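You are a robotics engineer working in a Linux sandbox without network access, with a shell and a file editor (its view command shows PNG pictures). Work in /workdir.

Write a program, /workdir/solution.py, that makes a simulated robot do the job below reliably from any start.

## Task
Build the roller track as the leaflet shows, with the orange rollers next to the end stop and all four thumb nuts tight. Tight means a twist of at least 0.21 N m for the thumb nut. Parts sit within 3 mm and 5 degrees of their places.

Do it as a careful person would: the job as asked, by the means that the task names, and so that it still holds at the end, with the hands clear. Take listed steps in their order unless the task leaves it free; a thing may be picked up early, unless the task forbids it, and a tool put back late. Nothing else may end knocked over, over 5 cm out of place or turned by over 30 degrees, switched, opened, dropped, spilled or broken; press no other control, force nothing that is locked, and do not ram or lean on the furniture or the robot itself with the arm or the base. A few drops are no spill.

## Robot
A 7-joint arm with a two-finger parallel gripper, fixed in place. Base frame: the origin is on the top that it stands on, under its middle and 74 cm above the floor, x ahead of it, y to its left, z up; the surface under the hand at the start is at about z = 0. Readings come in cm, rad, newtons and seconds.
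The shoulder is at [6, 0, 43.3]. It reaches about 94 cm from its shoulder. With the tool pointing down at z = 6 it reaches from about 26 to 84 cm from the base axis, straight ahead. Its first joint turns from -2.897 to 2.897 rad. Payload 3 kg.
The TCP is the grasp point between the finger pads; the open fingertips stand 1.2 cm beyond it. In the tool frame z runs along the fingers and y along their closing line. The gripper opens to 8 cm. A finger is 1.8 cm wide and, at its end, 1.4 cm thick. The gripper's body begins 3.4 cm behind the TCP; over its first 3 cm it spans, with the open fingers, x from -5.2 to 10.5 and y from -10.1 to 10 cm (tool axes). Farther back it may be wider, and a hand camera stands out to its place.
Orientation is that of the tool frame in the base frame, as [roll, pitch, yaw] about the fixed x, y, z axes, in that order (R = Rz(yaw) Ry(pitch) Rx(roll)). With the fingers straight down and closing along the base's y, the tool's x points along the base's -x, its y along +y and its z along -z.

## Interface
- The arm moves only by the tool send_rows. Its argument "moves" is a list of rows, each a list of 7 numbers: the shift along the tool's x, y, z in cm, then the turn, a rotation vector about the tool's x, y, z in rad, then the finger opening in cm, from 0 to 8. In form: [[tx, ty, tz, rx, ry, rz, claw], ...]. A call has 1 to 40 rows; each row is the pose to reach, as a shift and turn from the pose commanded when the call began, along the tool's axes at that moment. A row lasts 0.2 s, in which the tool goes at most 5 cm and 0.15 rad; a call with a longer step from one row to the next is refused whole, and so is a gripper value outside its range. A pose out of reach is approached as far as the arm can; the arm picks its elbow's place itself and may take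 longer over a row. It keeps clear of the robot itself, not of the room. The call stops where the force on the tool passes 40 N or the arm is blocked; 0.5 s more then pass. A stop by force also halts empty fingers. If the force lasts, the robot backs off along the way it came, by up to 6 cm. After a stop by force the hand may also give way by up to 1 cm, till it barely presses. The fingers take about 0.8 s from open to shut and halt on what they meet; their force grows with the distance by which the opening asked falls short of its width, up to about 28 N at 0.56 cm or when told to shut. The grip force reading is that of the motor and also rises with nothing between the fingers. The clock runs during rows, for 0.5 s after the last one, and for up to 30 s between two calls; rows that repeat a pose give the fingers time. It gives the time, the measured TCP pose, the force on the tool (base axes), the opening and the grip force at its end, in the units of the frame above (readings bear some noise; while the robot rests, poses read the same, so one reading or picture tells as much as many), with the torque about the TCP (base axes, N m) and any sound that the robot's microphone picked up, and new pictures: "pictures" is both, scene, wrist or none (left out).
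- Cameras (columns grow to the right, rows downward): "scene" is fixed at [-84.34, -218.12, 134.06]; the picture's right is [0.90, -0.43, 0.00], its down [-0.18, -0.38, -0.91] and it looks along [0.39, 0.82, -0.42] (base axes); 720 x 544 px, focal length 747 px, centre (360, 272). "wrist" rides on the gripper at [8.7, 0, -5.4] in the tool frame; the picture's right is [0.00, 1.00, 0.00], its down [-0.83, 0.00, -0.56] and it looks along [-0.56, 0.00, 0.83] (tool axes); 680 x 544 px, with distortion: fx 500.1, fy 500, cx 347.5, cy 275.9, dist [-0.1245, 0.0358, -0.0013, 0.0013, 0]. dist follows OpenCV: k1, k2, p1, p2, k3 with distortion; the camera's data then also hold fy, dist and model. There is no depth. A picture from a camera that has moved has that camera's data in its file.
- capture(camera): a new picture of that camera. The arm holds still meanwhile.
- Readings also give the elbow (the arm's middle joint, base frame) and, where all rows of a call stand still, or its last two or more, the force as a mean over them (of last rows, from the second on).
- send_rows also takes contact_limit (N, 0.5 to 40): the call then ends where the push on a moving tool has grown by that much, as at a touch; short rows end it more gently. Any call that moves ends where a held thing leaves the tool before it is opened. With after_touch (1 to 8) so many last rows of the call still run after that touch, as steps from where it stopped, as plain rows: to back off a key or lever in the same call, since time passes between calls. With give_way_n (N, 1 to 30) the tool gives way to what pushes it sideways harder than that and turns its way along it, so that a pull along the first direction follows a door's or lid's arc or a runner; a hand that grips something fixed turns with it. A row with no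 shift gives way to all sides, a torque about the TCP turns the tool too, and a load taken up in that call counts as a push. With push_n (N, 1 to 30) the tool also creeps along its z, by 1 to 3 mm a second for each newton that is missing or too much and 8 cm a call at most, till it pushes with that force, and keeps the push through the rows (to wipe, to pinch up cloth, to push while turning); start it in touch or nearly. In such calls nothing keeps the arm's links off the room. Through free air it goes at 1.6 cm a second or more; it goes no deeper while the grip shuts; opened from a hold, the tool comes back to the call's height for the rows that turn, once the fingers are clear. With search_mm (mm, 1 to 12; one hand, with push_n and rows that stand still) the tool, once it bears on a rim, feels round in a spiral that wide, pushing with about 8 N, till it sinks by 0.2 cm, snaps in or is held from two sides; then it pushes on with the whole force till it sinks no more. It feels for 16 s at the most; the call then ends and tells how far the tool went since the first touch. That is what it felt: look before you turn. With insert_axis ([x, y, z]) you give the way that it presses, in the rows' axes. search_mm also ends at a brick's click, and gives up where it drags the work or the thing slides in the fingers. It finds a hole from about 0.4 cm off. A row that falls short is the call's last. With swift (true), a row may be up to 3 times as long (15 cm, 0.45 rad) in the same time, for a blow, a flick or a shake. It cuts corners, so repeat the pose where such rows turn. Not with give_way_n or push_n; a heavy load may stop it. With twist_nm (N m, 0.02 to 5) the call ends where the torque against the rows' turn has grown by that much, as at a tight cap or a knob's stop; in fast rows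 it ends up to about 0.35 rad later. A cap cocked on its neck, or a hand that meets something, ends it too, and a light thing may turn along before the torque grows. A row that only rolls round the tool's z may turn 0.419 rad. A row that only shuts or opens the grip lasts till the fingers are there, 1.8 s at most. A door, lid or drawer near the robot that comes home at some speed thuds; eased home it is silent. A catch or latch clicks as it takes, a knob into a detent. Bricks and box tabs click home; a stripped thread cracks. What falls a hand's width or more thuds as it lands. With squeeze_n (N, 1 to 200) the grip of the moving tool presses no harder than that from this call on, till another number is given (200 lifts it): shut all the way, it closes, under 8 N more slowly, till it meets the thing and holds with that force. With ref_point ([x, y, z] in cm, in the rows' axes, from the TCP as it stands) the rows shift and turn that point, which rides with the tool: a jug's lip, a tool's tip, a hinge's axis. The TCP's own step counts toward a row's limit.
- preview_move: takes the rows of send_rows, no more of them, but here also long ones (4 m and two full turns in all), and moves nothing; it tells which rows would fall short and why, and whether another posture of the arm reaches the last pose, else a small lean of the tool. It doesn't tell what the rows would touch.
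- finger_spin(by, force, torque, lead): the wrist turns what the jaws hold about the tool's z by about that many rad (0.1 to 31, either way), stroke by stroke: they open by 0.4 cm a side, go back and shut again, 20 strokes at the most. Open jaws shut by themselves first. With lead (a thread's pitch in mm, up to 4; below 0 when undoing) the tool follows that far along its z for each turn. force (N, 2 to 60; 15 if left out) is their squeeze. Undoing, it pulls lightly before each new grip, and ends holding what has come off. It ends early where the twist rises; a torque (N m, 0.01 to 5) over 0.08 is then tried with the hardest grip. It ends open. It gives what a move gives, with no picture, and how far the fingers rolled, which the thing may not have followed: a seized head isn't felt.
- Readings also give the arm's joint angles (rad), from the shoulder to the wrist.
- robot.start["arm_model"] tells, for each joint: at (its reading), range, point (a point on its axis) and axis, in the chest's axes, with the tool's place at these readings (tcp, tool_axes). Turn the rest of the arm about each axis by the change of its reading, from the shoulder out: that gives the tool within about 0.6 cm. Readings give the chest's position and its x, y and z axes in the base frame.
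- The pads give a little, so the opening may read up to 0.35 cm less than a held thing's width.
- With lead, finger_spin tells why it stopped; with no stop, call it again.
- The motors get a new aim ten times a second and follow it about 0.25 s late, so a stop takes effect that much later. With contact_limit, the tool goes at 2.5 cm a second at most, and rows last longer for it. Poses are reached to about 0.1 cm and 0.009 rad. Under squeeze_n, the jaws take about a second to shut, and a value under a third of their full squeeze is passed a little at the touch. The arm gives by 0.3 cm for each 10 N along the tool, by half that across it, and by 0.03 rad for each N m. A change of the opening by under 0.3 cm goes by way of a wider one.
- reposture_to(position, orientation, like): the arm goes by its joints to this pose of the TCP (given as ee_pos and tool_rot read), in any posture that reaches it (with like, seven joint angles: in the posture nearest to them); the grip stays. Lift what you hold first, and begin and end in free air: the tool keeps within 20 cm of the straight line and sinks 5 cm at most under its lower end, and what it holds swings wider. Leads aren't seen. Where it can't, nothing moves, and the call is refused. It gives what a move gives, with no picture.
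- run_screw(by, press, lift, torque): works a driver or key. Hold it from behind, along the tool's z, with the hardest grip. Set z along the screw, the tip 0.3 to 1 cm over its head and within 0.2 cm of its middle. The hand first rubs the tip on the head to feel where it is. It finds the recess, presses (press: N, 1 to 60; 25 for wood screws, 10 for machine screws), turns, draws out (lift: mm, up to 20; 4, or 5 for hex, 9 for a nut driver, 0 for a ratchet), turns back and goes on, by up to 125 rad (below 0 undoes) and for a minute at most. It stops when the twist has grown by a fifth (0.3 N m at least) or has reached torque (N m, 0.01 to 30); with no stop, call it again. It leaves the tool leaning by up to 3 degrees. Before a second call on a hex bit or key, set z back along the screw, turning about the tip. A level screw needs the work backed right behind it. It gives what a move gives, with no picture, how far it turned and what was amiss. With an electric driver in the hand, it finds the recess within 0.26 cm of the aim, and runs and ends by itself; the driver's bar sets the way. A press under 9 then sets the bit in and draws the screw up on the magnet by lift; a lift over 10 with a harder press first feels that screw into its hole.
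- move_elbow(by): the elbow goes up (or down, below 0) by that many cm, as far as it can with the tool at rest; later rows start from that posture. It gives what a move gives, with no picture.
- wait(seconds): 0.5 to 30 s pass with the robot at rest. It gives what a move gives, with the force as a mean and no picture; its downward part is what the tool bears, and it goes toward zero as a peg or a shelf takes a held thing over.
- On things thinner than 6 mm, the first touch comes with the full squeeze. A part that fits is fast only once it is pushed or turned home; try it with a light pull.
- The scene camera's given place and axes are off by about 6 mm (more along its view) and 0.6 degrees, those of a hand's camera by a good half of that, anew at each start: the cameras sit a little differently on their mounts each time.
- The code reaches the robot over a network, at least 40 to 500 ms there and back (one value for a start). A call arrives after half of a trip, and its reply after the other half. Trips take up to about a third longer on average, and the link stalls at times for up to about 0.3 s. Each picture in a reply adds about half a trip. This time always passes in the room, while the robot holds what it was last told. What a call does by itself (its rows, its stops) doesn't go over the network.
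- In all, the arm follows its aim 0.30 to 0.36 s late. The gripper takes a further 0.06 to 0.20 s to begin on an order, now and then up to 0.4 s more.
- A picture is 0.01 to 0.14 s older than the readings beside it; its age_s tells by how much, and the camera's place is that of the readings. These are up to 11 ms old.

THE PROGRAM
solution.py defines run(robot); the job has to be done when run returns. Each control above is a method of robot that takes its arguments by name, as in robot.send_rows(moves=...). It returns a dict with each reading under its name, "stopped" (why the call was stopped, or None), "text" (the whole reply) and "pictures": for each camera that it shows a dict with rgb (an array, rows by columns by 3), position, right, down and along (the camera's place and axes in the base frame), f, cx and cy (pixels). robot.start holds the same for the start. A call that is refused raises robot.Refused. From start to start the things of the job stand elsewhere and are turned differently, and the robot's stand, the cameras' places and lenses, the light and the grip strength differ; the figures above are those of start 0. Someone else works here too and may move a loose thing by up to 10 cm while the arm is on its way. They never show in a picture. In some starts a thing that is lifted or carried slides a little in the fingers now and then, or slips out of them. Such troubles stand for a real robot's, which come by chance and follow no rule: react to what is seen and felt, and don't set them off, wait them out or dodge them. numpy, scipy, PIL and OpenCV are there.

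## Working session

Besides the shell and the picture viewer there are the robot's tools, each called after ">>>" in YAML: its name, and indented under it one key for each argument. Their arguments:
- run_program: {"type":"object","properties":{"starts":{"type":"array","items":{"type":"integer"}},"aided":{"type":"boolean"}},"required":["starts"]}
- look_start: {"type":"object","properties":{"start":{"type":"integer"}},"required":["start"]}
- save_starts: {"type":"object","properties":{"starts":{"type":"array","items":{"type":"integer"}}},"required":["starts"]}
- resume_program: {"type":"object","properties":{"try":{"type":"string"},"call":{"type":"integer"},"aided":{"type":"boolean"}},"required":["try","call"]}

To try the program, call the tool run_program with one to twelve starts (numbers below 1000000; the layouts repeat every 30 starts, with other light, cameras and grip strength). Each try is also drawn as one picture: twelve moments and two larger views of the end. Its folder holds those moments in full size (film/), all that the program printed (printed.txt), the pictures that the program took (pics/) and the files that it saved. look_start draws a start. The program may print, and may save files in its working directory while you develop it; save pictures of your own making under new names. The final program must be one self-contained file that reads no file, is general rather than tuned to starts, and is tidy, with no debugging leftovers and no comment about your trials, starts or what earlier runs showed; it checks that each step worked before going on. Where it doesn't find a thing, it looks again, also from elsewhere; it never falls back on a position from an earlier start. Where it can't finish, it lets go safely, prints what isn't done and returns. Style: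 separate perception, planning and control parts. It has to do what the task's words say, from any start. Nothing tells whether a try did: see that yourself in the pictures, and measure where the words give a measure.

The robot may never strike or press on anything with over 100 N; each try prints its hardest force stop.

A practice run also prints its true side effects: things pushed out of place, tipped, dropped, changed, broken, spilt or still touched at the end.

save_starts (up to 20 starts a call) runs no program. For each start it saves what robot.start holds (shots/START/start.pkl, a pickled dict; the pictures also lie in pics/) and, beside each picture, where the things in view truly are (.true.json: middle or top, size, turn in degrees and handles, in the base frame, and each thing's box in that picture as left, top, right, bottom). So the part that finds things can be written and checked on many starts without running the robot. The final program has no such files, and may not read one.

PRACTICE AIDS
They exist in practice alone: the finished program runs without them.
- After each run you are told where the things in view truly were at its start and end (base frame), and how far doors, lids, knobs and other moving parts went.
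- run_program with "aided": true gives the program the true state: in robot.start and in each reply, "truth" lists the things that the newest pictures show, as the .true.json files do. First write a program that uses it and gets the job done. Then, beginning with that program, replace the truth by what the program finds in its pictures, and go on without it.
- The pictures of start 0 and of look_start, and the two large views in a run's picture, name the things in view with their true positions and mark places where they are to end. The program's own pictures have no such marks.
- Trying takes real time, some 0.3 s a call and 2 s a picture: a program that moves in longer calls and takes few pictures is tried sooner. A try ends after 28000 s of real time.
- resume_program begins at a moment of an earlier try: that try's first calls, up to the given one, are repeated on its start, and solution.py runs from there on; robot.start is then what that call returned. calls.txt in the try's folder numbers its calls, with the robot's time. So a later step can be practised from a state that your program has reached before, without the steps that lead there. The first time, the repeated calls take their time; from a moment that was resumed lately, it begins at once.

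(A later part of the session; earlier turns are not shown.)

```bash
cd /workdir; cat src/40_plan.py; cat dev/mk.sh dev/drop.py
```

```text
# =============================================================================
# Planning: views, grips and pushes
# =============================================================================

CAMERA_PITCH = 0.598
LEAFLET_BACK, LEAFLET_TRAVEL = 13.7, 4.3
FIRST_TURN, LONGEST_STROKE = 2.5, 5.1


def aimed(turned, target, range_, mount):
    """The tool pose, turned like this, that has a target in the middle of the picture."""
    camera = turned @ mount
    return shift(*(target - range_ * camera[:3, 2] - camera[:3, 3])) @ turned


def viewpoints(target, range_, mount, base, yaws=(np.pi, 0.0, np.pi / 2, -np.pi / 2)):
    """Tool poses that put a target in the middle of the picture, the steepest views first."""
    outward = np.subtract(target, base[:3, 3]) * [1, 1, 0]
    axis = np.cross(outward / np.linalg.norm(outward), UP)
    for slant, yaw in itertools.product((0.0, 0.25, 0.5, -0.25), yaws):
        yield aimed(turn(*(slant * axis)) @ pointing_down(0, 0, 0, yaw) @ turn(y=CAMERA_PITCH), target, range_, mount)


@dataclass
class Grip:
    """The tool's pose on a part, the opening on the way there, and how little it is liked."""
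    pose: np.ndarray
    opening: float
    cost: float


def grip_on(thing, offset, height, yaw, pitch=0.0, roll=0.0):
    return thing.pose @ pointing_down(offset, 0, height, yaw) @ turn(y=pitch) @ turn(x=roll)


def roller_grips(roller):
    """Beside a close neighbour the opening is narrow, and the hand a little higher and aside."""
    return [Grip(grip_on(roller, 0, max(height, 1.6 + 2.5 * abs(roll) - roller.place[2]), yaw, roll=roll) @ shift(y=aside),
                 opening, 3 * abs(roll) + height + 0.1 * (opening < 4))
            for yaw in (np.pi, 0) for roll in (0, -0.12, 0.12, -0.25, 0.25, -0.4, 0.4) for height in (0.1, 0.35)
            for opening, aside in ((4.6, 0), (3.1, 0), (3.1, -0.1), (3.1, 0.1))]


def stop_grips(stop):
    return [Grip(grip_on(stop, 1.5 * np.cos(yaw), height, yaw), 2.6, height) for yaw in (np.pi, 0) for height in (1.1, 2.0)]


def bar_grips(bar):
    """The grip is off the middle, with the nearer hole in the camera's sight; the cost is the risk of sagging."""
    return [Grip(grip_on(bar, offset * np.cos(yaw), height, yaw, roll=roll), opening,
                 0.1 * offset * (0.6 * height + 5 * abs(roll)) + 0.2 * (4.2 - opening))
            for offset in (10, 11.5, 13) for height in (0.7, 1.0, 1.25) for yaw in (np.pi, 0)
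            for roll in (0, -0.07, 0.07, -0.13, 0.13) for opening in (4.2, 3.0)]


def nut_grips(nut):
    """The pads take the nut between them, with the fingertips just above its lower face."""
    grips = []
    for yaw, pitch, height in itertools.product(np.radians(np.arange(0, 360, 15)),
                                                (0, -0.25, 0.25, -0.5, 0.5, -0.8, 0.8), (-0.5, -0.1)):
        tips = 0.5 * np.cos(pitch) + 0.9 * abs(np.sin(pitch))
        pose = grip_on(nut, 0, height + tips, yaw, pitch) @ shift(z=0.5 - FINGERTIP)
        grips += [Grip(pose, opening, 3 * abs(pitch) + height + 0.2 * (5 - opening)) for opening in (5.0, 3.5)]
    return grips


def fallen_nut_grips(nut):
    """The more the hand leans, the further it can turn the nut over."""
    grips = []
    for yaw, pitch in itertools.product(np.arange(8) * np.pi / 4 if nut.kind is NUT_ON_HEAD else (0, np.pi), (-0.5, 0.8, 0)):
        tips = 0.5 * np.cos(pitch) + 0.9 * abs(np.sin(pitch))
        pose = grip_on(nut, 0.25 * (nut.kind is NUT_ON_EDGE), max(tips - nut.kind.height / 2 + 0.25, -0.1), yaw, pitch)
        grips += [Grip(pose @ shift(z=0.5 - FINGERTIP), opening, 0.2 * (5 - opening) + (not pitch)) for opening in (5.0, 3.5)]
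    return grips


def flat_stop_grips(stop):
    """The fingertips go down to the table on both sides of the plate."""
    return [Grip(grip_on(stop, offset * np.cos(yaw), -0.15, yaw, pitch) @ shift(0.9 * np.sign(pitch), 0, -FINGERTIP),
                 8.0, 0.1 * abs(offset) - pitch) for offset in (0, 2) for yaw in (np.pi, 0) for pitch in (0, -0.25)]


def upended_stop_grips(stop):
    """The hand comes in aslant over a long edge."""
    return [Grip(grip_on(stop, -2.2 * np.cos(yaw), height, yaw, pitch), 2.6, 0.1 * height + abs(pitch - 1.1))
            for yaw in (np.pi, 0) for pitch in (0.8, 1.0, 1.2, 1.4) for height in (3.0, 5.0, 6.9)]


GRIPS = {STEEL_ROLLER: roller_grips, ORANGE_ROLLER: roller_grips, STOP: stop_grips, BAR: bar_grips, NUT: nut_grips,
         NUT_ON_EDGE: fallen_nut_grips, NUT_ON_HEAD: fallen_nut_grips,
         FLAT_STOP: flat_stop_grips, UPENDED_STOP: upended_stop_grips}


def in_hand(tool, pose):
    """A part's pose in the tool's axes once the pads have centred it and squared it up."""
    held = inverse(tool) @ pose
    across = np.array([0.0, np.copysign(1.0, held[1, 1]), 0.0])
    up = held[:3, 2] * [1, 0, 1]
    up /= np.linalg.norm(up)
    held[:3, :3] = np.c_[np.cross(across, up), across, up]
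    held[1, 3] = 0.0
    return held


def release_opening(kind):
    return min(kind.width + (0.45 if kind in ROLLERS else 0.9), 8.0)


def way_in(seat, goal, tool):
    """The poses of a part from just above its seat to a little below it."""
    top, bottom = raised(goal, seat.entry + 0.5), raised(goal, -0.3)
    poses = [top, *straight_path(top, bottom, 0.13)]
    if seat.kind is STOP and seat.built_in:
        # One corner goes in first, well clear of the slot's end; that end then guides the other corner in.
        corner = shift(-STOP_SIZE[0] / 2, 0, -STOP.height / 2)
        top, *corners = [goal @ corner @ shift(inward, 0, seat.entry - depth) @ turn(y=-tilt) @ inverse(corner)
                         for inward, depth, tilt in ((0.3, -0.5, 0.05), (0.3, 0.5, 0.05), (-0.11, 0.6, 0.05),
                                                     (-0.11, 0.8, 0.0), (0.0, 1.2, 0.0))]
        poses = [top, *along(top, [*corners, bottom], 0.13)]
    if seat.kind is BAR and seat.built_in:
        # The bar sways about the stud next to the hand, so that its other hole finds its stud too.
        stud = min((goal @ shift(side * STUD_ALONG) for side in (-1, 1)), key=lambda pose: distance(pose, tool))
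        poses[4:20] = [stud @ turn(z=0.008 * np.sin(k * np.pi / 4)) @ inverse(stud) @ pose
                       for k, pose in enumerate(poses[4:20], 1)]
    return poses


@dataclass
class Transfer:
    """How a part gets from where it lies to a seat."""
    thing: Thing
    grip: Grip
    approach: Route
    lift: list
    seat: Seat


@dataclass
class Drag:
    """How a part is drawn over the table by the tips of the shut fingers."""
    thing: Thing
    approach: Route
    touch: np.ndarray
    end: np.ndarray


class Planner:
    """Plans from the arm's present posture, on the bench as it is known."""

    def __init__(self, kinematics, bench, joints, pose):
        self.kinematics, self.bench, self.joints, self.pose = kinematics, bench, joints, pose

    def router(self, solids, without=None):
        return Router(self.kinematics, Space(self.bench.obstacles(without)), solids, self.bench.out_of_reach)

    def route(self, goal, solids, then=()):
        return self.router(solids).route(self.joints, self.pose, goal, then)

    def grips(self, thing, margin=TIGHT, standing_for=None):
        """The grips on a part that touch nothing else, the best first."""
        space, result = Space(self.bench.obstacles(standing_for or thing)), []
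        grips = GRIPS[thing.kind](thing)
        for opening in {grip.opening for grip in grips}:
            chosen = [grip for grip in grips if grip.opening == opening]
            poses = [grip.pose for grip in chosen]
            fits = Space(thing.solids).room(poses, PALM) > TIGHT
            rooms = np.minimum(space.room(poses, PALM), space.room([raised(pose, 0.3) for pose in poses], fingers(opening)))
            fits &= space.room(poses, fingers(opening)) > TIGHT
            for grip, room in zip(itertools.compress(chosen, fits), rooms[fits]):
                if room > margin:
                    grip.cost += max(0.0, 0.6 - room) + 0.03 * np.linalg.norm(step_between(self.pose, grip.pose)[3:])
                    result.append(grip)
        return sorted(result, key=lambda grip: grip.cost)

    def has_room(self, seat, tool, without=None, margin=-0.15):
        """Whether the hand can go down to this pose, and open, with a part for a seat."""
        if seat.built_in and tool[2, 2] > (-0.99 if seat.kind is NUT else -0.95):
            return False
        poses = [raised(tool, rise) for rise in (0.1, 1, 2, 3, 4)]
        return Space(self.bench.obstacles(without)).room(poses, hand(release_opening(seat.kind))).min() > margin

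    def goals(self, seat, held, without=None, margin=0.25):
        """The poses of a held part on its seat that leave room for the hand and that the arm reaches."""
        poses = [seat.pose @ turn(z=2 * np.pi * k / seat.kind.symmetry) for k in range(seat.kind.symmetry)]
        for pose in sorted(poses, key=lambda pose: np.linalg.norm(step_between(self.pose, pose @ inverse(held))[3:])):
            tool = pose @ inverse(held)
            if self.has_room(seat, tool, without, margin) and self.kinematics.postures(tool, self.joints):
                yield pose

    def carry(self, seat, goal, held, joints, start, without=None):
        """The route of a held part to just above its seat."""
        tool = goal @ inverse(held)
        above = raised(tool, seat.entry + 0.9)
        then = [tool, tool @ turn(z=FIRST_TURN)] if seat.kind is NUT and seat.built_in else [tool]
        solids = hand(seat.kind.width) + placed(held, seat.kind.solids)
        return self.router(solids, without).route(joints, start, above, then)

    def transfer(self, things, seats):
        """The best way to bring one of the parts to one of the seats, or None."""
        options = sorted(((thing, grip) for thing in things for grip in self.grips(thing)), key=lambda pair: pair[1].cost)
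        effort = 0
        for thing, grip in options:
            held = in_hand(grip.pose, thing.pose)
            targets = list(itertools.islice(((seat, goal) for seat in seats for goal in self.goals(seat, held, thing)), 6))
            if not targets or not self.kinematics.postures(grip.pose, self.joints):
                continue
            lift = self._lift(thing, grip, held)
            for approach, joints in self._approaches(grip.pose, hand(grip.opening), lift, thing) if lift else []:
                for seat, goal in targets:
                    if self.carry(seat, goal, held, joints, lift[-1], thing):
                        return Transfer(thing, grip, approach, lift, seat)
                    effort += 4
            effort += bool(lift)
            if effort > 100:
                break
        return None

    def _lift(self, thing, grip, held):
        """Corners that take a part up and, where something is above it, out from under that."""
        router = self.router(hand(thing.kind.width) + placed(held, thing.kind.solids), thing)
        free = raised(grip.pose, 3.2 if thing.kind.upright is STOP else 1.2)
        outward = self.kinematics.base[:3, 0]
        for aside in [NOTHING, -4 * grip.pose[:3, 2], *(amount * outward for amount in (2, 4, 7))]:
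            corners = [shift(*aside) @ free, shift(*(aside + 7 * UP)) @ free]
            if router.can_leave(free, corners):
                return [free, corners[0], raised(corners[0], 2.0)]
        return None

    def _approaches(self, touch, solids, then, thing):
        """Routes to a pose to look from before the hand goes down, each with the posture at the end of then."""
        router = self.router(solids)
        for rise in (8.0, 5.5):
            hover = touch @ shift(z=-rise)
            if self.router(solids, thing).clear(hover, [touch], TIGHT):
                for route in router.routes(self.joints, self.pose, hover, [touch, *then]):
                    yield route, router.follow(route.joints, hover, [touch, *then])

    def _can_be_taken(self, thing, standing_for, seats):
        """Whether a part that lay like this would have a comfortable grip."""
        for grip in self.grips(thing, 0.35, standing_for)[:12]:
            held = in_hand(grip.pose, thing.pose)
            if (any(True for seat in seats for _ in self.goals(seat, held, standing_for))
                    and all(self.kinematics.postures(grip.pose @ shift(z=-rise), self.joints) for rise in (0, 5.5))):
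                return True
        return False

    def _parking(self, nut):
        """Free places on the table, past the ends of the bars, where a nut is easy to take."""
        poses = [level(x, side * y, 0.0) for x in (-14, -17, -20) for side in (-1, 1) for y in range(26, 50, 3)]
        rooms = Space(self.bench.obstacles(nut)).room(poses, [box((0, 0, 4), (2, 2, 0))])
        others = Space(self.bench.parts(nut) + self.bench.fixtures).room(poses, [box((0, 0, 0.8), (5, 5, 1), 0.5)])
        reaches = np.linalg.norm([pose[:2, 3] - apply(self.kinematics.base, self.kinematics.points[0])[:2] for pose in poses], axis=1)
        free = itertools.compress(poses, (rooms > 2.9) & (others > 1.5) & (reaches > 36) & (reaches < 68))
        return [Seat("parking place", nut.kind, raised(pose, LOOKS[nut.kind].usual_height), 0.3, built_in=False)
                for pose in sorted(free, key=lambda pose: distance(pose, nut.pose))[:4]]

    def righting(self, thing):
        """Places on which a fallen part stands a quarter turn nearer to upright: on the table, or in its holder."""
        if thing.kind.upright is NUT:
            height = 1.45 if thing.kind is NUT_ON_HEAD else 0.95
            poses = [level(*seat.pose[:2, 3], height, yaw) @ turn(y=-1.3)
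                     for seat in self._parking(thing)[::3] for yaw in np.arange(8) * np.pi / 4]
            return [Seat("parking place", thing.kind, pose, 0.3, built_in=False) for pose in poses]
        if STOP not in self.bench.delivered:
            return []
        holder = self.bench.delivered[STOP].pose
        if thing.kind is FLAT_STOP:
            holder = raised(holder, (UPENDED_STOP.height - STOP.height) / 2) @ turn(z=np.pi / 2)
        return [Seat("stop's holder", thing.kind, holder @ turn(z=yaw) @ turn(y=-np.pi / 2), 2.5, built_in=False)
                for yaw in (0, np.pi)]

    def next_step(self, things, seat):
        """The transfer of one of the parts to a seat or, failing that, a step that leads to one; or None."""
        upright = [thing for thing in things if thing.kind is seat.kind]
        steps = [(self.transfer, [thing for thing in upright if in_frame(thing.place)], [seat]),
                 (self.transfer, upright, [seat]), (self.rescue, upright, [seat])]
        for thing in (thing for thing in things if thing.kind.fallen_from):
            steps += [(plan, [thing], self.righting(thing)) for plan in (self.transfer, self.rescue)]
        return next(filter(None, (plan(things, seats) for plan, things, seats in steps)), None)

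    def rescue(self, things, seats=()):
        """A way to get one of the parts out of an awkward place: a nut is parked; else the part is dragged."""
        for nut in (thing for thing in things if thing.kind.upright is NUT):
            parking = self._parking(nut)
            transfer = self.transfer([nut], parking)
            if transfer:
                return transfer
            seats = [*seats, *parking[:1]]
        return self._drag([thing for thing in things if thing.kind in (NUT, NUT_ON_HEAD, BAR, FLAT_STOP)], seats)

    def _drag(self, things, seats):
        """The shortest drag after which one of the parts can be taken, or None."""
        steps = [np.array([x, y, 0.0]) for x in (0, -1, 1, -2, 2, -3, 3, -4.5, 4.5, -6, 6, 8) for y in range(-18, 19, 3) if x or y]
        for step, thing in itertools.product(sorted(steps, key=np.linalg.norm), things):
            moved = Thing(thing.kind, level(*(thing.place + step)[:2], LOOKS[thing.kind].usual_height, heading(thing.pose)))
            way = [thing.pose, *straight_path(thing.pose, shift(*step) @ thing.pose), moved.pose]
            rooms = Space(self.bench.obstacles(thing)).room([raised(pose, 0.35) for pose in way], thing.kind.solids)
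            if rooms.min() >= min(rooms[0] - 0.02, 0.3) and self._can_be_taken(moved, thing, seats):
                drag = self._press(thing, step)
                if drag:
                    return drag
        return None

    def _press(self, thing, step):
        """Where and how the fingertips can press on a part for the whole of a drag."""
        offsets = [offset for offset in (0, -4, 4, -7, 7, -11, 11, -14, 14, -18, 18) if abs(offset) < thing.kind.outline[:, 0].max()]
        options = []
        for offset, yaw, pitch in itertools.product(offsets, np.arange(8) * np.pi / 4, (0, -0.3, 0.3, -0.55, 0.55)):
            edge_of_tips = shift(0.9 * np.sign(pitch), 0, -FINGERTIP)
            touch = grip_on(thing, offset, thing.kind.height / 2, yaw, pitch) @ edge_of_tips
            options.append((0.05 * abs(offset) + 2 * abs(pitch), touch))
        poses = np.array([touch for _, touch in options])
        space = Space(self.bench.obstacles(thing))
        rooms = np.min([space.room(shift(*(share * step)) @ poses, hand(0.0)) for share in np.linspace(0, 1, 6)], 0)
        rooms = np.minimum(rooms, Space(thing.solids).room(poses, PALM))
        for _, touch in sorted(itertools.compress(options, rooms > 0.4), key=lambda option: option[0])[:30]:
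            end = shift(*step) @ touch
            for approach, _ in self._approaches(touch, hand(0.0), [end, end @ shift(z=-4)], thing):
                return Drag(thing, approach, touch, end)
        return None

    def leaflet_push(self):
        """Tool poses before and after a push with both fingertips that leaves room for the hand on the far rail."""
        leaflet = self.bench.leaflet
        skew = abs(np.sin(heading(leaflet.pose)))
        if leaflet.place[0] - STUD_ALONG * skew > LEAFLET_BACK - 0.4:
            return None
        height = 7.2
        touch = (level(leaflet.place[0] + height * LEAFLET_RUN / LEAFLET_HEIGHT, leaflet.place[1], height)
                 @ pointing_down(0, 0, 0, np.pi) @ turn(y=-0.35) @ shift(0.9, 0, -FINGERTIP))
        travel = np.clip(LEAFLET_BACK + 0.3 - leaflet.place[0], 0.5, LEAFLET_TRAVEL)
        return shift(x=-1.5) @ touch, shift(x=travel) @ touch

    def stroke(self, nut, most):
        """How far the tool can roll about a nut, up to the given angle in its direction."""
        router, joints, angle = self.router(hand(release_opening(NUT)), nut), self.joints, 0.0
        while abs(angle) < abs(most):
            here, angle = self.pose @ turn(z=angle), angle + np.copysign(0.3, most)
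            there = self.pose @ turn(z=angle)
            joints = router.follow(joints, here, [there]) if router.clear(here, [there], TIGHT) else None
            if joints is None or self.kinematics.slack(joints) < min(0.15, self.kinematics.slack(self.joints) - 0.03):
                return angle - np.copysign(0.3, most)
        return angle


#!/bin/sh
cd /workdir
cat src/*.py > solution.py
[ "$1" = final ] || cat dev/wrap.py $1 >> solution.py
python -c "import ast;ast.parse(open('solution.py').read())" && python -m pyflakes solution.py 2>/dev/null | head

# ---- scenario: parts are dropped on purpose; the rollers are left out ----
_P = {'end stop': [1.0], 'guide bar': [.8, .8, .5], 'thumb nut': [.7] * 6}
_SKIP = True
def _survey(self, _f=Scout.survey):
    _f(self); b = self.bench
    _J['rng'] = np.random.default_rng(int(abs(self.arm.robot.start['pictures']['wrist']['rgb'].astype(int).sum())))
    if _SKIP:
        b.seats = b.seats[9:]
        for t in [t for t in b.loose if t.kind in ROLLERS]: b.loose.remove(t); b.fixtures += t.solids
Scout.survey = _survey
def _grip(self, kind, *a, _f=Arm.grip):
    r = _f(self, kind, *a); _J['drop'] = None
    if r and not a and not kind.fallen_from and _P.get(kind.name) and _J['rng'].random() < _P[kind.name].pop(0):
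        _J['drop'] = int(_J['rng'].choice([_J['rng'].integers(3, 9), _J['rng'].integers(8, 24)]))
    return r
Arm.grip = _grip
def _call(self, control, aim, _f=Arm._call, **kw):
    if _J.get('drop') is not None and self.load and 'contact_limit' not in kw and 'push_n' not in kw and 'seconds' not in kw:
        rows = kw.get('moves'); n = len(rows) if rows else 6
        if _J['drop'] >= n: _J['drop'] -= n
        else:
            k = _J['drop']; _J['drop'] = None; _J['dropped'] = True; wide = min(8., self.load.width + 1.2)
            rows = rows or [[0.] * 7]; k = min(k, len(rows) - 1)
            rows = rows[:k] + [r[:6] + [wide] for r in rows[k:k + 3]]
            self.robot.send_rows(moves=rows); _say('  DROP')
            r = lambda **_: dict(self.robot.send_rows(moves=[[0.] * 7] * 2), stopped='dropped')
            return _f(self, r, aim)
    return _f(self, control, aim, **kw)
Arm._call = _call
def _cancel(*a, **k): _J['drop'] = None
_wrap(Hands, 'insert', before=_cancel); _wrap(Hands, 'start_nut', before=_cancel)
if _SKIP:
    Hands.tighten_nut = lambda self, seat, nut: None
    def _conf(self, seat, views, _f=Scout.confirms):
        if seat.kind is NUT: _say('  nut on', _true(NUT, seat.pose[:3, 3])); return True
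        return _f(self, seat, views)
    Scout.confirms = _conf
    def _adv(self, seat, _f=Job._advance):
        if self.arm.state['t'] > 2200: raise RuntimeError('time')
        try: return _f(self, seat)
        except Trouble as e: _J['stuck'] = 'cannot get at' in str(e); raise
    Job._advance = _adv
    def _build(self):
        self.scout.survey(); b = self.bench
        for seat in list(b.seats):
            if seat not in b.seats: continue
            for _ in range(8):
                if seat in b.built or _J.pop('stuck', 0): break
                if not b.of_kind(seat.kind): self.scout.search()
                if not b.of_kind(seat.kind): _say('GIVE UP: not seen'); break
                self._try(seat)
            if seat not in b.built:
                _say('GIVE UP', seat.name); print('gave up', seat.name); b.seats.remove(seat)
                if seat.kind is BAR: b.seats = [s for s in b.seats if s.kind is not NUT or s.pose[0, 3] * seat.pose[0, 3] < 0]
                for t in b.of_kind(seat.kind)[:seat.kind is STOP]: b.loose.remove(t); b.fixtures += t.solids
    Job.build = _build
    _missing = Bench.missing
    Bench.missing = lambda self, kind: max(0, _missing(self, kind))
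```

```bash
cd /workdir; cat dev/wrap.py; cat dev/replay.py; cat dev/tr.sh
```

```text
# ---- development wrapper (not part of the final program) ----
import pickle, traceback, time as _time
_LOG = []; _run = run; _OUT = open('trace.txt', 'w'); _J = {}
def _say(*a):
    arm = _J['job'].arm
    _OUT.write('[%4.0f c%d] ' % (arm.state['t'], _J['calls']) + ' '.join(str(x) for x in a) + '\n'); _OUT.flush()
_print = print
def print(*a):
    _say('PRINT', *a)
    if a[0].startswith('Stopped'): _print(a[0][:120])
def _r(v, n=2): return np.round(np.asarray(v, float), n).tolist()
_KN = {NUT_ON_EDGE: 'edge nut', NUT_ON_HEAD: 'head nut', FLAT_STOP: 'flat stop', UPENDED_STOP: 'upended stop'}
_N = lambda k: _KN.get(k, k.name)
def _ser(t): return None if t is None else (_N(t.kind), t.pose.copy(), t.support)
def _snap(tag, **kw):
    j = _J['job']; b = j.bench; c = b.calibration
    _LOG.append(dict(tag=tag, t=j.arm.state['t'], call=_J['calls'], pics=_J['pics'], cal=(c.base.copy(), c.camera.copy(), c.tool_offset.copy(), c.cast.copy()),
                     loose=[_ser(t) for t in b.loose], built={s.name: _ser(t) for s, t in b.built.items()}, leaflet=_ser(b.leaflet), fixtures=list(b.fixtures), delivered=[_ser(t) for t in b.delivered.values()], ends=b.ends,
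                     joints=j.arm.joints, aim=j.arm.aim, pose=j.arm.pose, held=j.hands.held, **kw))
class _Spy:
    def __init__(s, robot): s._r = robot; s.start = robot.start; s.Refused = robot.Refused
    def __getattr__(s, name):
        f = getattr(s._r, name)
        def g(**kw):
            _J['calls'] += 1
            try: o = f(**kw)
            except s.Refused as e:
                _say('  REFUSED', name, str(e)[:300], _r(_J['job'].arm.joints), _r(kw.get('like', 0))); _snap('refused', kw=kw); raise
            if name == 'capture':
                _J['pics'] += 1; _J['truth'] = o.get('truth')
                arm = _J['job'].arm
                _LOG.append(dict(tag='pic', n=_J['pics'], call=_J['calls'], reading=pose_of(arm.state), gap=arm.gap, truth=o.get('truth'), meta={k: v for k, v in o['pictures'][kw['camera']].items() if k != 'rgb'}))
            else:
                _LOG.append(dict(tag='call', name=name, call=_J['calls'], kw={k: (v[-1:] + [len(v)] if k == 'moves' else v) for k, v in kw.items()}, o={k: v for k, v in o.items() if k not in ('pictures', 'truth')}))
                if o['stopped'] and not any(k in kw for k in ('contact_limit', 'twist_nm', 'push_n')): _say('  STOP', name, o['stopped'])
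                if 'thud' in o['text'] or 'crack' in o['text']: _say('  SOUND', o['text'][-200:])
            return o
        return g
def _true(kind, place):
    T = _J.get('truth')
    if not T: return ''
    key = {'steel roller': 'steel', 'orange roller': 'brake', 'end stop': 'stop', 'guide bar': 'bar', 'thumb nut': 'nut', 'leaflet': 'leaflet'}[kind.name]
    c = [(apply(_J['job'].arm.base, t['centre']), t.get('tilt', 0)) for t in T if key in t['name']]
    if not c: return ' (no truth)'
    p, tilt = min(c, key=lambda p: np.linalg.norm(p[0] - place))
    return ' err %s' % _r(place - p) + (' TILT %d' % tilt if tilt > 4 and kind not in ROLLERS else '')
def _wrap(cls, name, before=None, after=None):
    f = getattr(cls, name)
    def g(self, *a, **k):
        if before: before(self, *a, **k)
        try: r = f(self, *a, **k)
        except Trouble as e:
            if not getattr(e, 'said', 0): e.said = 1; _say('  !!', name, type(e).__name__, e); _snap('trouble', what=str(e))
            raise
        if after: after(self, r, *a, **k)
        return r
    setattr(cls, name, g)
_D = lambda t: '%s %s y%.2f s%.2f' % (_N(t.kind)[:7], _r(t.place), heading(t.pose), t.support) + (' tilt %s' % _r(t.pose[2, :2]) if t.pose[2, 2] < .999 else '')
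_wrap(Scout, 'survey', after=lambda s, r: (_snap('survey'), _say('survey', [_D(t) for t in s.bench.loose], 'ends', _r(s.bench.ends), 'cam', _r(step_between(np.eye(4), s.bench.calibration.camera), 3))))
_wrap(Scout, 'find_leaflet', after=lambda s, r: _say('leaflet', _D(s.bench.leaflet)))
_wrap(Scout, 'search', before=lambda s, *a: any(map(s.bench.missing, PARTS)) and (_snap('search'), _say('search', [k.name for k in PARTS if s.bench.missing(k)], a and _r(a[0]))))
_wrap(Bench, 'add', after=lambda s, r, t: _say('  add', _D(t), _true(t.kind, t.place) if len(s.built) or _J.get('dropped') else ''))
_wrap(Job, '_advance', before=lambda s, seat: (_snap('advance', seat=seat.name), _say('ADVANCE', seat.name)))
_wrap(Hands, 'take', before=lambda s, t: _say(' take', _D(t.thing), 'grip', _r(step_between(t.thing.pose @ turn(x=np.pi), t.grip.pose)), t.grip.opening, '->', t.seat.name))
_wrap(Hands, 'drag', before=lambda s, d: _say(' drag', _D(d.thing), _r(d.touch[:3, 3]), _r(d.end[:3, 3] - d.touch[:3, 3])))
_wrap(Arm, 'grip', after=lambda s, r, k, *a: (k is not NUT or s.pose[2, 3] < 7 or not r) and _say('  grip', r, s.gap, s.state['finger_force'], _r(s.pose[:3, 3])))
_wrap(Arm, 'creep', after=lambda s, r, g, *a: _say('  creep', r, 'left', _r(g[-1][:3, 3] - s.pose[:3, 3]), 'F', s.state['force'], 'T', s.state['torque']))
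_wrap(Arm, 'press', after=lambda s, r, *a: _say('  press', r, s.state['force']))
_wrap(Arm, 'rub', after=lambda s, r, *a: _say('  rub', r, _r(s.pose[:3, 3]), 'F', s.state['force']))
_wrap(Arm, 'feel_for_hole', after=lambda s, r: _say('  hole', r, _r((s.pose @ _J['job'].hands.held)[:3, 3]), 'F', s.state['force'], s.state['stopped']))
_wrap(Arm, 'roll', after=lambda s, r, a, *b, **k: a > 0 and _say('  roll %.2f' % a, r, 'z %.2f' % s.pose[2, 3], 'tw %.2f' % s.twist, 'F', s.state['force'], 'q7 %.2f' % s.joints[6]))
_wrap(Arm, 'swing', after=lambda s, r, g, q, *a: np.abs(q - s.joints).max() > .2 and _say('  swing off by', _r(q - s.joints)))
_wrap(Arm, 'move', after=lambda s, r, g: distance(s.pose, g) > .4 and _say('  move off by', _r(step_between(g, s.pose))))
for _n in ('insert', 'carry', 'start_nut', 'tighten_nut', 'push_leaflet', 'bring'): _wrap(Hands, _n)
_wrap(Arm, 'settle', after=lambda s, r, g: distance(s.pose, g) > .12 and _say('  settle off by', _r(step_between(g, s.pose), 3)))
_wrap(Hands, 'carry', after=lambda s, r, seat: r is None and (_snap('trouble', what='no clear way'), _say('  !! no clear way')))
_wrap(Arm, 'travel', before=lambda s, r, *a: any(l.posture is not None for l in r.legs) and _say('  steer', ''.join('-' if l.posture is None else 's' for l in r.legs), _r(s.joints, 1), _r(r.joints, 1)))
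_wrap(Hands, '_put_back', before=lambda s: _say(' PUT BACK'))
_wrap(Scout, 'inspect', after=lambda s, r: _say('INSPECT', [x.name for x in r]))
_wrap(Hands, 'let_go', before=lambda s: _say('  let go at', _r(s.part[:3, 3])))
def _confirms(self, seat, views, _f=Scout.confirms):
    _J['fits'] = []; _snap('confirm', seat=seat.name); r = _f(self, seat, views); fits = _J['fits']
    if len(views) == 1 or len(fits) > 1 or not r:
        _say('  confirm', seat.name, r, 'p%d' % _J['pics'], [(_r(step_between(self.bench.built[seat].pose, f.pose)), round(f.support, 2)) for f in fits], _true(seat.kind, seat.pose[:3, 3]))
    return r
Scout.confirms = _confirms
_refit, _find_held = refit, find_held
def _look_again(self, thing, *a, _f=Scout.look_again):
    before = thing.pose; _snap('again', thing=_ser(thing)); r = _f(self, thing, *a)
    _say('  again', r, 'p%d' % _J['pics'], 'd', _r(step_between(before, thing.pose)[[0, 1, 2, 4, 5]], 2), 's%.2f' % _J.get('sup', 0), _true(thing.kind, thing.place)); return r
Scout.look_again = _look_again
def _best_fit(*a, _f=best_fit, **k):
    r = _f(*a, **k); _J['sup'] = r.support; _J.setdefault('fits', []).append(r); return r
best_fit = _best_fit
def _held(self, kind, held, _f=Scout.look_at_held):
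    _snap('held', kind=_N(kind), before=held); r = _f(self, kind, held)
    if r is None: _say('  held NOT SEEN p%d' % _J['pics']); return r
    _say('  held', 'p%d' % _J['pics'], 'd', _r(step_between(held, r)[[0, 1, 2, 4]], 3), _true(kind, (self.arm.pose @ r)[:3, 3])); return r
Scout.look_at_held = _held
_init = Job.__init__
def _job_init(self, robot): _J['job'] = self; _init(self, robot)
Job.__init__ = _job_init
def run(robot):
    _J.update(calls=0, pics=0); t0 = _time.time()
    try: _run(_Spy(robot))
    except BaseException: _OUT.write(traceback.format_exc()); _print(traceback.format_exc()[-200:])
    finally:
        j = _J['job']; _snap('end'); _OUT.flush()
        _print('built %d, t %.0f, real %.0f, cpu %.0f' % (len(j.bench.built), j.arm.state['t'], _time.time() - t0, _time.process_time()))
        pickle.dump(dict(log=_LOG, start={k: v for k, v in robot.start.items() if k not in ('pictures',)}), open('log.pkl', 'wb'))
import sys; sys.path.insert(0,'/workdir/dev')
from data import *
KINDS={k.name:k for k in (STEEL_ROLLER,ORANGE_ROLLER,STOP,BAR,NUT,LEAFLET)}
KINDS.update({'edge nut':NUT_ON_EDGE,'head nut':NUT_ON_HEAD,'flat stop':FLAT_STOP,'upended stop':UPENDED_STOP})
def thing(s): return None if s is None else Thing(KINDS[s[0]],s[1],s[2])
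class Run:
    def __init__(s,name):
        s.dir=glob.glob('/workdir/runs/*'+name)[-1] if not name.startswith('/') else name
        s.dir=sorted(glob.glob('/workdir/runs/*'+name))[-1] if not name.startswith('/') else name
        D=pickle.load(open(s.dir+'/log.pkl','rb')); s.log=D['log']; s.start=D['start']
        s.pics={l['n']:l for l in s.log if l['tag']=='pic'}; s.snaps=[l for l in s.log if 'cal' in l]
        s.files=sorted(f for f in glob.glob(s.dir+'/pics/*wrist.png') if not os.path.basename(f).startswith('000')); s.files.sort(key=lambda f:int(os.path.basename(f).split('_')[0]))
        s.cal=Calibration(*s.snaps[-1]['cal']); s.base=s.cal.base@shift(*s.cal.tool_offset)
    def view(s,n):
        l=s.pics[n]; pic=dict(l['meta']); pic['rgb']=cv2.imread(s.files[n-1])[:,:,::-1]
        return View(pic,l['reading'],l['gap'],s.cal)
    def snap(s,n): return [x for x in s.snaps if x['pics']<n][-1]
    def bench(s,sn):
        b=Bench(s.cal,True,sn['ends'],thing(sn['leaflet']),fixtures=list(sn['fixtures']),loose=[thing(t) for t in sn['loose']]); b.seats=seats_in_order(-1); b.delivered={thing(t).kind:thing(t) for t in sn.get('delivered',[])}
        b.built={x:thing(sn['built'][x.name]) for x in b.seats if x.name in sn['built']}; return b
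    def planner(s,sn):
        K=Kinematics(s.start); K.base=s.base; return Planner(K,s.bench(sn),sn['joints'],sn['aim'])
    def truth(s,n,key=''):
        return [(t['name'],apply(s.base,t['centre']).round(2),t['yaw']) for t in s.pics[n]['truth'] or [] if key in t['name']]
    def calls(s,a,b):
        for l in s.log:
            if l['tag']=='call' and a<=l['call']<=b:
                o=l['o']; print(l['call'],l['name'],{k:(np.round(v[0],2).tolist(),v[1]) if k=='moves' else v for k,v in l['kw'].items() if k not in('like','position','orientation')},apply(s.base,o['ee_pos']).round(2),'F',o['force'],'T',o['torque'],'gap',o['finger_gap'],o['stopped'])
    def show(s,n,things=None,**k):
        v=s.view(n); sn=s.snap(n)
        if things is None:
            things=[thing(sn['thing'])] if sn['tag']=='again' and sn['pics']==n-1 else [Thing(KINDS[sn['kind']],v.tool@sn['before'])] if sn['tag']=='held' and sn['pics']==n-1 else []
        return draw(v,things,**k)
#!/bin/sh
# tr.sh RUN FROM_PATTERN [N]
f=$(ls -d /workdir/runs/*$1 | tail -1)/trace.txt
sed -n "/$2/,\$p" $f | sed 's/-0\.0\b/0/g; s/\b0\.0\b/0/g; s/, /,/g; s/  */ /g' | cut -c1-${4:-170} | head -${3:-60}
```

```bash
cd /workdir; ls runs | tail -40 | tr '\n' ' '; ls runs/025_start44; grep -n "" runs/025_start44/trace.txt | sed -n 1,120p | cut -c1-190
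```

```text
020_start20 021_start1 021_start12 021_start13 021_start20 021_start4 021_start9 022_start11 022_start12 022_start13 022_start2 022_start20 022_start28 022_start6 022_start9 023_start2 024_start0 024_start10 024_start11 024_start14 024_start15 024_start17 024_start2 024_start21 024_start24 024_start5 024_start7 024_start8 025_start31 025_start32 025_start35 025_start37 025_start38 025_start40 025_start41 025_start44 025_start45 025_start47 025_start51 025_start54 calls.txt
film
film.png
log.pkl
pics
printed.txt
solution.py
trace.txt
1:[  26 c17] leaflet leaflet [13.08, 1.72, 0.0] y-0.02 s0.93
2:[  26 c17]   steer -s- [0.0, -0.1, -0.4, 2.3, 0.0, 1.2, 0.4] [0.7, 0.6, -0.6, 2.3, 0.7, 0.5, 1.9]
3:[  71 c39] leaflet leaflet [12.86, 1.59, 0.0] y-0.01 s1.00
4:[  71 c39]   add steel r [0.5, 27.66, 2.35] y-0.00 s0.82 
5:[  71 c39]   add steel r [0.5, 31.94, 2.35] y-0.00 s0.79 
6:[  71 c39]   add steel r [0.5, 36.46, 2.32] y0.00 s0.77 
7:[  71 c39]   add steel r [0.52, -28.75, 2.31] y-0.00 s0.76 
8:[  71 c39]   add steel r [0.47, 45.27, 2.32] y0.00 s0.74 
9:[  71 c39]   add steel r [0.52, -37.55, 2.26] y0.00 s0.70 
10:[  71 c39]   add steel r [0.51, -41.9, 2.35] y-0.00 s0.69 
11:[  71 c39]   add orange  [0.49, 40.75, 2.34] y-0.00 s0.82 
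12:[  71 c39]   add orange  [0.5, -33.28, 2.34] y-0.00 s0.81 
13:[  71 c39]   add end sto [-14.48, -33.97, 4.31] y-1.57 s0.93 
14:[  71 c39]   add guide b [-13.81, -3.64, 0.83] y1.48 s0.98 
15:[  71 c39]   add guide b [-20.31, 0.35, 0.79] y-1.53 s0.95 
16:[  71 c39]   add thumb n [-20.69, 26.56, 0.74] y0.00 s0.96 
17:[  71 c39]   add thumb n [-11.69, 23.35, 0.76] y0.00 s0.93 
18:[  71 c39]   add thumb n [-12.59, 31.41, 0.74] y0.00 s0.91 
19:[  71 c39]   add thumb n [-23.86, 34.31, 0.75] y0.00 s0.88 
20:[  71 c39] survey ['steel r [0.5, 27.66, 2.35] y-0.00 s0.82', 'steel r [0.5, 31.94, 2.35] y-0.00 s0.79', 'steel r [0.5, 36.46, 2.32] y0.00 s0.77', 'steel r [0.52, -28.75, 2.31] y-0.00 s0.
21:[  71 c39] ADVANCE end stop in its slot
22:[  71 c39]  take end sto [-14.48, -33.97, 4.31] y-1.57 s0.93 grip [1.5, 0.0, -1.1, 0.0, 0.0, 0.0] 2.6 -> end stop in its slot
23:[  71 c39]   steer -ss- [-0.8, -0.2, 0.4, 2.3, 0.2, 1.2, 0.3] [-1.4, 0.4, -0.2, 2.6, -2.4, -0.1, 0.1]
24:[ 104 c43]   swing off by [-0.05, 0.01, 0.09, -0.05, -0.2, 0.0, 0.24]
25:[ 105 c45]   again True p18 d [0.17, -0.02, 0.0, -0.0, -0.0] s0.94  err [0.05, -0.1, 0.09]
26:[ 112 c49]   creep False left [-0.02, -0.06, -0.01] F [-0.4, -0.2, -0.1] T [-0.03, -0.01, 0.02]
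27:[ 114 c50]   grip True 0.57 31.5 [-14.49, -35.57, 5.42]
28:[ 118 c54]   held p19 d [-0.057, 0.084, -0.24, -0.051]  err [0.09, -0.05, -0.07]
29:[ 118 c54]   steer -s- [-1.5, 0.4, -0.2, 2.7, -2.2, -0.1, -0.3] [-0.5, 0.4, -0.0, 2.7, 1.3, 0.0, -1.1]
30:[ 120 c56]   REFUSED reposture_to it found no way there; nothing moved [-1.23, 0.35, -0.44, 2.71, -2.15, -0.18, -0.26] [-0.43, 0.29, -0.16, 2.78, 1.08, 0.06, -0.9]
31:[ 120 c57]   DROP
32:[ 123 c58]   !! swing Slipped the end stop slipped out of the fingers
33:[ 123 c58]   let go at [-14.53, -34.2, 11.26]
34:[ 126 c60] search ['end stop'] [-14.57, -34.15, 17.3]
35:[ 126 c60]   steer -ss- [-0.6, 0.3, -1.0, 2.7, -2.5, -0.4, 0.1] [-1.2, -0.2, 0.0, 2.7, -0.2, 1.2, -0.2]
36:[ 137 c68]   add end sto [-14.44, -34.18, 4.32] y-1.57 s1.00  err [0.04, 0.07, 0.1]
37:[ 137 c68] INSPECT []
38:[ 137 c68] ADVANCE end stop in its slot
39:[ 137 c68]  take end sto [-14.44, -34.18, 4.32] y-1.57 s1.00 grip [-1.5, 0.0, -1.1, -0.0, 0.0, -3.14] 2.6 -> end stop in its slot
40:[ 137 c68]   steer -ss- [-1.0, -0.3, 0.0, 2.7, -0.1, 1.3, -0.1] [-1.5, 0.3, 0.4, 2.7, 2.5, -0.2, -1.3]
41:[ 150 c74]   again True p23 d [-0.05, -0.04, 0.0, -0.0, -0.0] s1.00  err [-0.01, 0.12, 0.1]
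42:[ 156 c76]   creep False left [-0.05, -0.02, -0.01] F [-0.1, -0.3, -0.8] T [0.0, -0.03, 0.02]
43:[ 157 c77]   grip True 0.56 31.8 [-14.43, -32.61, 5.44]
44:[ 161 c81]   held p24 d [-0.129, -0.063, -0.089, 0.037]  err [-0.02, 0.21, 0.07]
45:[ 161 c81]   steer -s- [-1.2, 0.4, 0.1, 2.7, 2.4, -0.1, -1.1] [-0.8, 0.4, -0.1, 2.7, 0.0, 0.1, -3.2]
46:[ 161 c82]   REFUSED reposture_to it found no way there; nothing moved [-1.22, 0.4, 0.14, 2.68, 2.38, -0.09, -1.11] [-0.74, 0.29, -0.07, 2.74, 0.02, 0.15, -3.18]
47:[ 169 c86]   held p25 d [0.31, -0.054, -0.186, 0.009]  err [-0.06, 0.08, -0.12]
48:[ 176 c88]   creep True left [-0.12, -0.01, -2.54] F [0.5, 0.0, -0.5] T [0.0, -0.01, 0.0]
49:[ 176 c89]   held p26 d [-0.095, -0.011, -0.087, 0.018]  err [-0.03, 0.11, -0.2]
50:[ 177 c91]   held p27 d [0.139, 0.015, 0.153, -0.028]  err [-0.13, 0.16, -0.07]
51:[ 187 c94]   creep True left [-0.01, -0.06, -0.42] F [0.4, 0.1, 0.2] T [0.0, -0.1, -0.08]
52:[ 187 c95]   held p28 d [0.252, 0.111, -0.591, 0.002]  err [-0.4, 0.01, -0.65]
53:[ 189 c97]   held p29 d [-0.103, -0.081, 0.371, -0.011]  err [-0.26, 0.1, -0.3]
54:[ 197 c102]   creep True left [-0.06, 0.08, -2.88] F [-2.8, 2.6, -1.1] T [0.13, 0.16, -0.05]
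55:[ 197 c103]   held p30 d [-0.164, -0.062, 0.05, 0.028]  err [-0.09, 0.09, -0.25] TILT 5
56:[ 198 c105]   held p31 d [-0.005, 0.024, 0.146, -0.017]  err [-0.12, 0.11, -0.07]
57:[ 206 c109]   creep True left [-0.1, -0.02, -2.39] F [-0.3, -0.8, -1.5] T [0.0, 0.0, -0.02]
58:[ 206 c110]   held p32 d [-0.001, 0.001, 0.009, -0.018]  err [-0.13, 0.12, -0.16] TILT 5
59:[ 208 c112]   held p33 d [0.048, -0.015, 0.172, -0.02]  err [-0.09, 0.17, 0.01]
60:[ 214 c114]   creep True left [-0.18, 0.14, -2.66] F [-0.9, -0.7, -0.7] T [-0.01, -0.03, -0.02]
61:[ 214 c115]   held p34 d [-0.052, 0.004, -0.092, 0.007]  err [-0.08, 0.15, -0.09]
62:[ 215 c117]   held p35 d [0.053, 0.002, -0.023, -0.02]  err [-0.13, 0.15, -0.15]
63:[ 221 c119]   creep True left [-0.17, 0.01, -2.59] F [0.2, 1.7, -0.5] T [0.05, 0.02, 0.03]
64:[ 221 c120]   held p36 d [0.003, 0.005, 0.152, -0.014]  err [-0.06, 0.1, -0.03]
65:[ 222 c121]   !! insert Trouble the end stop does not go onto its seat
66:[ 222 c121]  PUT BACK
67:[ 223 c122]   steer -s- [-0.9, 0.3, -0.0, 2.8, -0.1, 0.1, -3.1] [-1.5, 0.4, -0.0, 2.7, -2.4, -0.1, -3.1]
68:[ 223 c123]   REFUSED reposture_to it found no way there; nothing moved [-0.85, 0.29, -0.0, 2.76, -0.14, 0.08, -3.09] [-1.37, 0.37, -0.18, 2.69, -2.38, -0.12, -3.1]
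69:[ 230 c127]   held p37 d [0.005, -0.005, -0.127, -0.023]  err [-0.1, -0.16, -0.07]
70:[ 236 c129]   creep True left [-0.0, -0.01, -1.68] F [-0.1, -0.1, 0.8] T [0.04, -0.01, 0.02]
71:[ 236 c130]   held p38 d [-0.062, -0.01, 0.155, 0.003]  err [-0.17, -0.02, 0.04]
72:[ 237 c132]   held p39 d [0.021, 0.04, -0.107, -0.002]  err [-0.1, -0.12, -0.08]
73:[ 246 c136]   creep True left [0.05, -0.06, -1.62] F [-1.0, -1.3, 0.3] T [-0.04, 0.02, -0.01]
74:[ 246 c137]   held p40 d [0.031, -0.01, 0.026, 0.007]  err [-0.09, -0.06, -0.05]
75:[ 247 c139]   held p41 d [-0.055, 0.013, -0.071, -0.008]  err [-0.14, -0.06, -0.1]
76:[ 253 c141]   creep True left [-0.03, -0.02, -1.69] F [0.1, -0.1, 0.6] T [0.07, -0.06, -0.01]
77:[ 253 c142]   held p42 d [0.05, -0.006, 0.125, 0.001]  err [-0.1, -0.04, 0.0]
78:[ 255 c144]   held p43 d [-0.085, 0.029, -0.019, 0.003]  err [-0.04, -0.01, -0.03]
79:[ 263 c146]   creep True left [0.01, 0.09, -0.22] F [-0.5, 0.8, 0.4] T [0.06, 0.0, 0.02]
80:[ 263 c147]   held p44 d [0.006, 0.008, -0.123, 0.002]  err [-0.03, -0.03, -0.12]
81:[ 263 c147]   let go at [-14.58, -34.21, 4.1]
82:[ 267 c149] search ['end stop'] [-14.61, -34.41, 10.15]
83:[ 267 c149]   steer -ss- [-1.4, 0.4, -0.1, 2.7, -2.5, -0.1, -3.0] [-1.2, -0.2, 0.0, 2.7, -0.2, 1.2, -0.2]
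84:[ 281 c158]   add end sto [-14.47, -34.19, 4.33] y-1.56 s1.00  err [0.0, 0.06, 0.1]
85:[ 281 c158] ADVANCE end stop in its slot
86:[ 281 c158]  take end sto [-14.47, -34.19, 4.33] y-1.56 s1.00 grip [-1.5, 0.0, -1.1, 0.0, 0.0, -3.14] 2.6 -> end stop in its slot
87:[ 281 c158]   steer -ss- [-1.0, -0.3, 0.1, 2.7, -0.1, 1.3, -0.1] [-1.5, 0.3, 0.4, 2.7, 2.5, -0.2, -1.3]
88:[ 294 c164]   again True p48 d [-0.13, -0.06, 0.0, -0.0, 0.0] s0.99  err [-0.06, 0.2, 0.1]
89:[ 299 c166]   creep False left [0.01, -0.01, -0.09] F [1.0, 0.0, -0.5] T [-0.07, -0.03, 0.01]
90:[ 301 c167]   grip True 0.57 32.1 [-14.52, -32.55, 5.51]
91:[ 305 c171]   held p49 d [0.127, -0.09, -0.221, 0.037]  err [-0.11, -0.0, -0.14]
92:[ 305 c171]   steer -s- [-1.2, 0.4, 0.2, 2.7, 2.3, -0.1, -1.1] [-0.8, 0.4, -0.0, 2.7, 0.0, 0.1, -3.2]
93:[ 305 c172]   REFUSED reposture_to it found no way there; nothing moved [-1.24, 0.4, 0.17, 2.69, 2.32, -0.1, -1.05] [-0.77, 0.28, -0.05, 2.74, 0.0, 0.16, -3.19]
94:[ 312 c176]   held p50 d [0.07, -0.003, 0.119, 0.003]  err [-0.01, 0.13, -0.01]
95:[ 324 c180]   creep True left [-0.0, -0.07, -0.47] F [-0.6, -0.5, -0.1] T [-0.11, -0.13, -0.22]
96:[ 324 c181]   held p51 d [0.226, 0.121, -0.512, 0.007]  err [-0.24, -0.01, -0.52]
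97:[ 325 c183]   held p52 d [-0.119, -0.054, 0.408, -0.009]  err [-0.1, 0.04, -0.09]
98:[ 335 c185]   creep True left [0.01, 0.0, -0.34] F [-0.9, 0.2, -0.1] T [-0.06, -0.05, -0.08]
99:[ 335 c186]   held p53 d [0.053, 0.028, -0.262, 0.012]  err [-0.22, 0.02, -0.3]
100:[ 335 c186]   add end sto [0.0, -21.7, 5.75] y3.14 s1.00  err [-0.16, 0.03, -0.07]
101:[ 335 c186]   let go at [-0.06, -21.71, 5.53]
102:[ 338 c189]   confirm end stop in its slot True p54 [([-0.16, -0.01, 0.01, -0.0, 0.01, -0.0], 0.99)]  err [-0.09, -0.04, 0.13]
103:[ 338 c189] ADVANCE guide bar on the far rail
104:[ 338 c189]   steer -sss- [-0.8, 0.3, -0.0, 2.7, -0.1, 0.2, -3.1] [-0.0, 0.8, -0.1, 2.1, 1.2, -0.1, -0.6]
105:[ 355 c195]   creep False left [0.05, -0.05, -0.03] F [0.0, 0.9, 2.2] T [-0.02, 0.01, -0.01]
106:[ 356 c196]   steer -s- [-0.1, 0.8, -0.1, 2.2, 1.2, -0.2, -0.5] [-0.4, -0.1, -0.0, 2.3, 0.1, 1.2, 0.4]
107:[ 360 c199] leaflet leaflet [13.78, 1.55, 0.0] y0.00 s1.00
108:[ 360 c199] ADVANCE guide bar on the far rail
109:[ 360 c199]  take guide b [-20.31, 0.35, 0.79] y-1.53 s0.95 grip [-10.0, 0.0, -0.7, 0.0, 0.0, -3.14] 4.2 -> guide bar on the far rail
110:[ 360 c199]   steer -ss- [-0.3, -0.1, -0.0, 2.3, 0.1, 1.2, 0.4] [0.7, 0.4, -0.2, 2.7, 1.2, 0.1, 1.7]
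111:[ 366 c203]   again True p56 d [0.03, 0.06, 0.06, 0.0, -0.0] s1.00  err [-0.04, -0.01, 0.12]
112:[ 373 c208]   creep False left [-0.02, -0.02, 0.07] F [0.1, 0.0, -0.4] T [-0.04, 0.0, 0.01]
113:[ 375 c209]   grip True 2.15 31.7 [-20.62, 10.36, 1.47]
114:[ 379 c213]   held p57 d [0.011, 0.016, 0.061, 0.003]  err [0.05, 0.02, 0.13]
115:[ 385 c216]   DROP
116:[ 388 c217]   !! move Slipped the guide bar slipped out of the fingers
117:[ 388 c217]   let go at [8.72, 0.06, 9.52]
118:[ 391 c219] search ['guide bar'] [8.83, -0.03, 15.5]
119:[ 391 c219]   steer -s-- [0.5, 0.6, -0.6, 2.2, 0.7, 0.5, 1.7] [-0.5, 0.4, 0.0, 1.8, 0.2, 1.5, 0.3]
120:[ 399 c224]   steer --s-- [-0.4, 0.4, -0.0, 1.8, 0.2, 1.5, 0.3] [-0.6, 0.4, -0.0, 1.9, 0.1, 1.5, 0.1]
```

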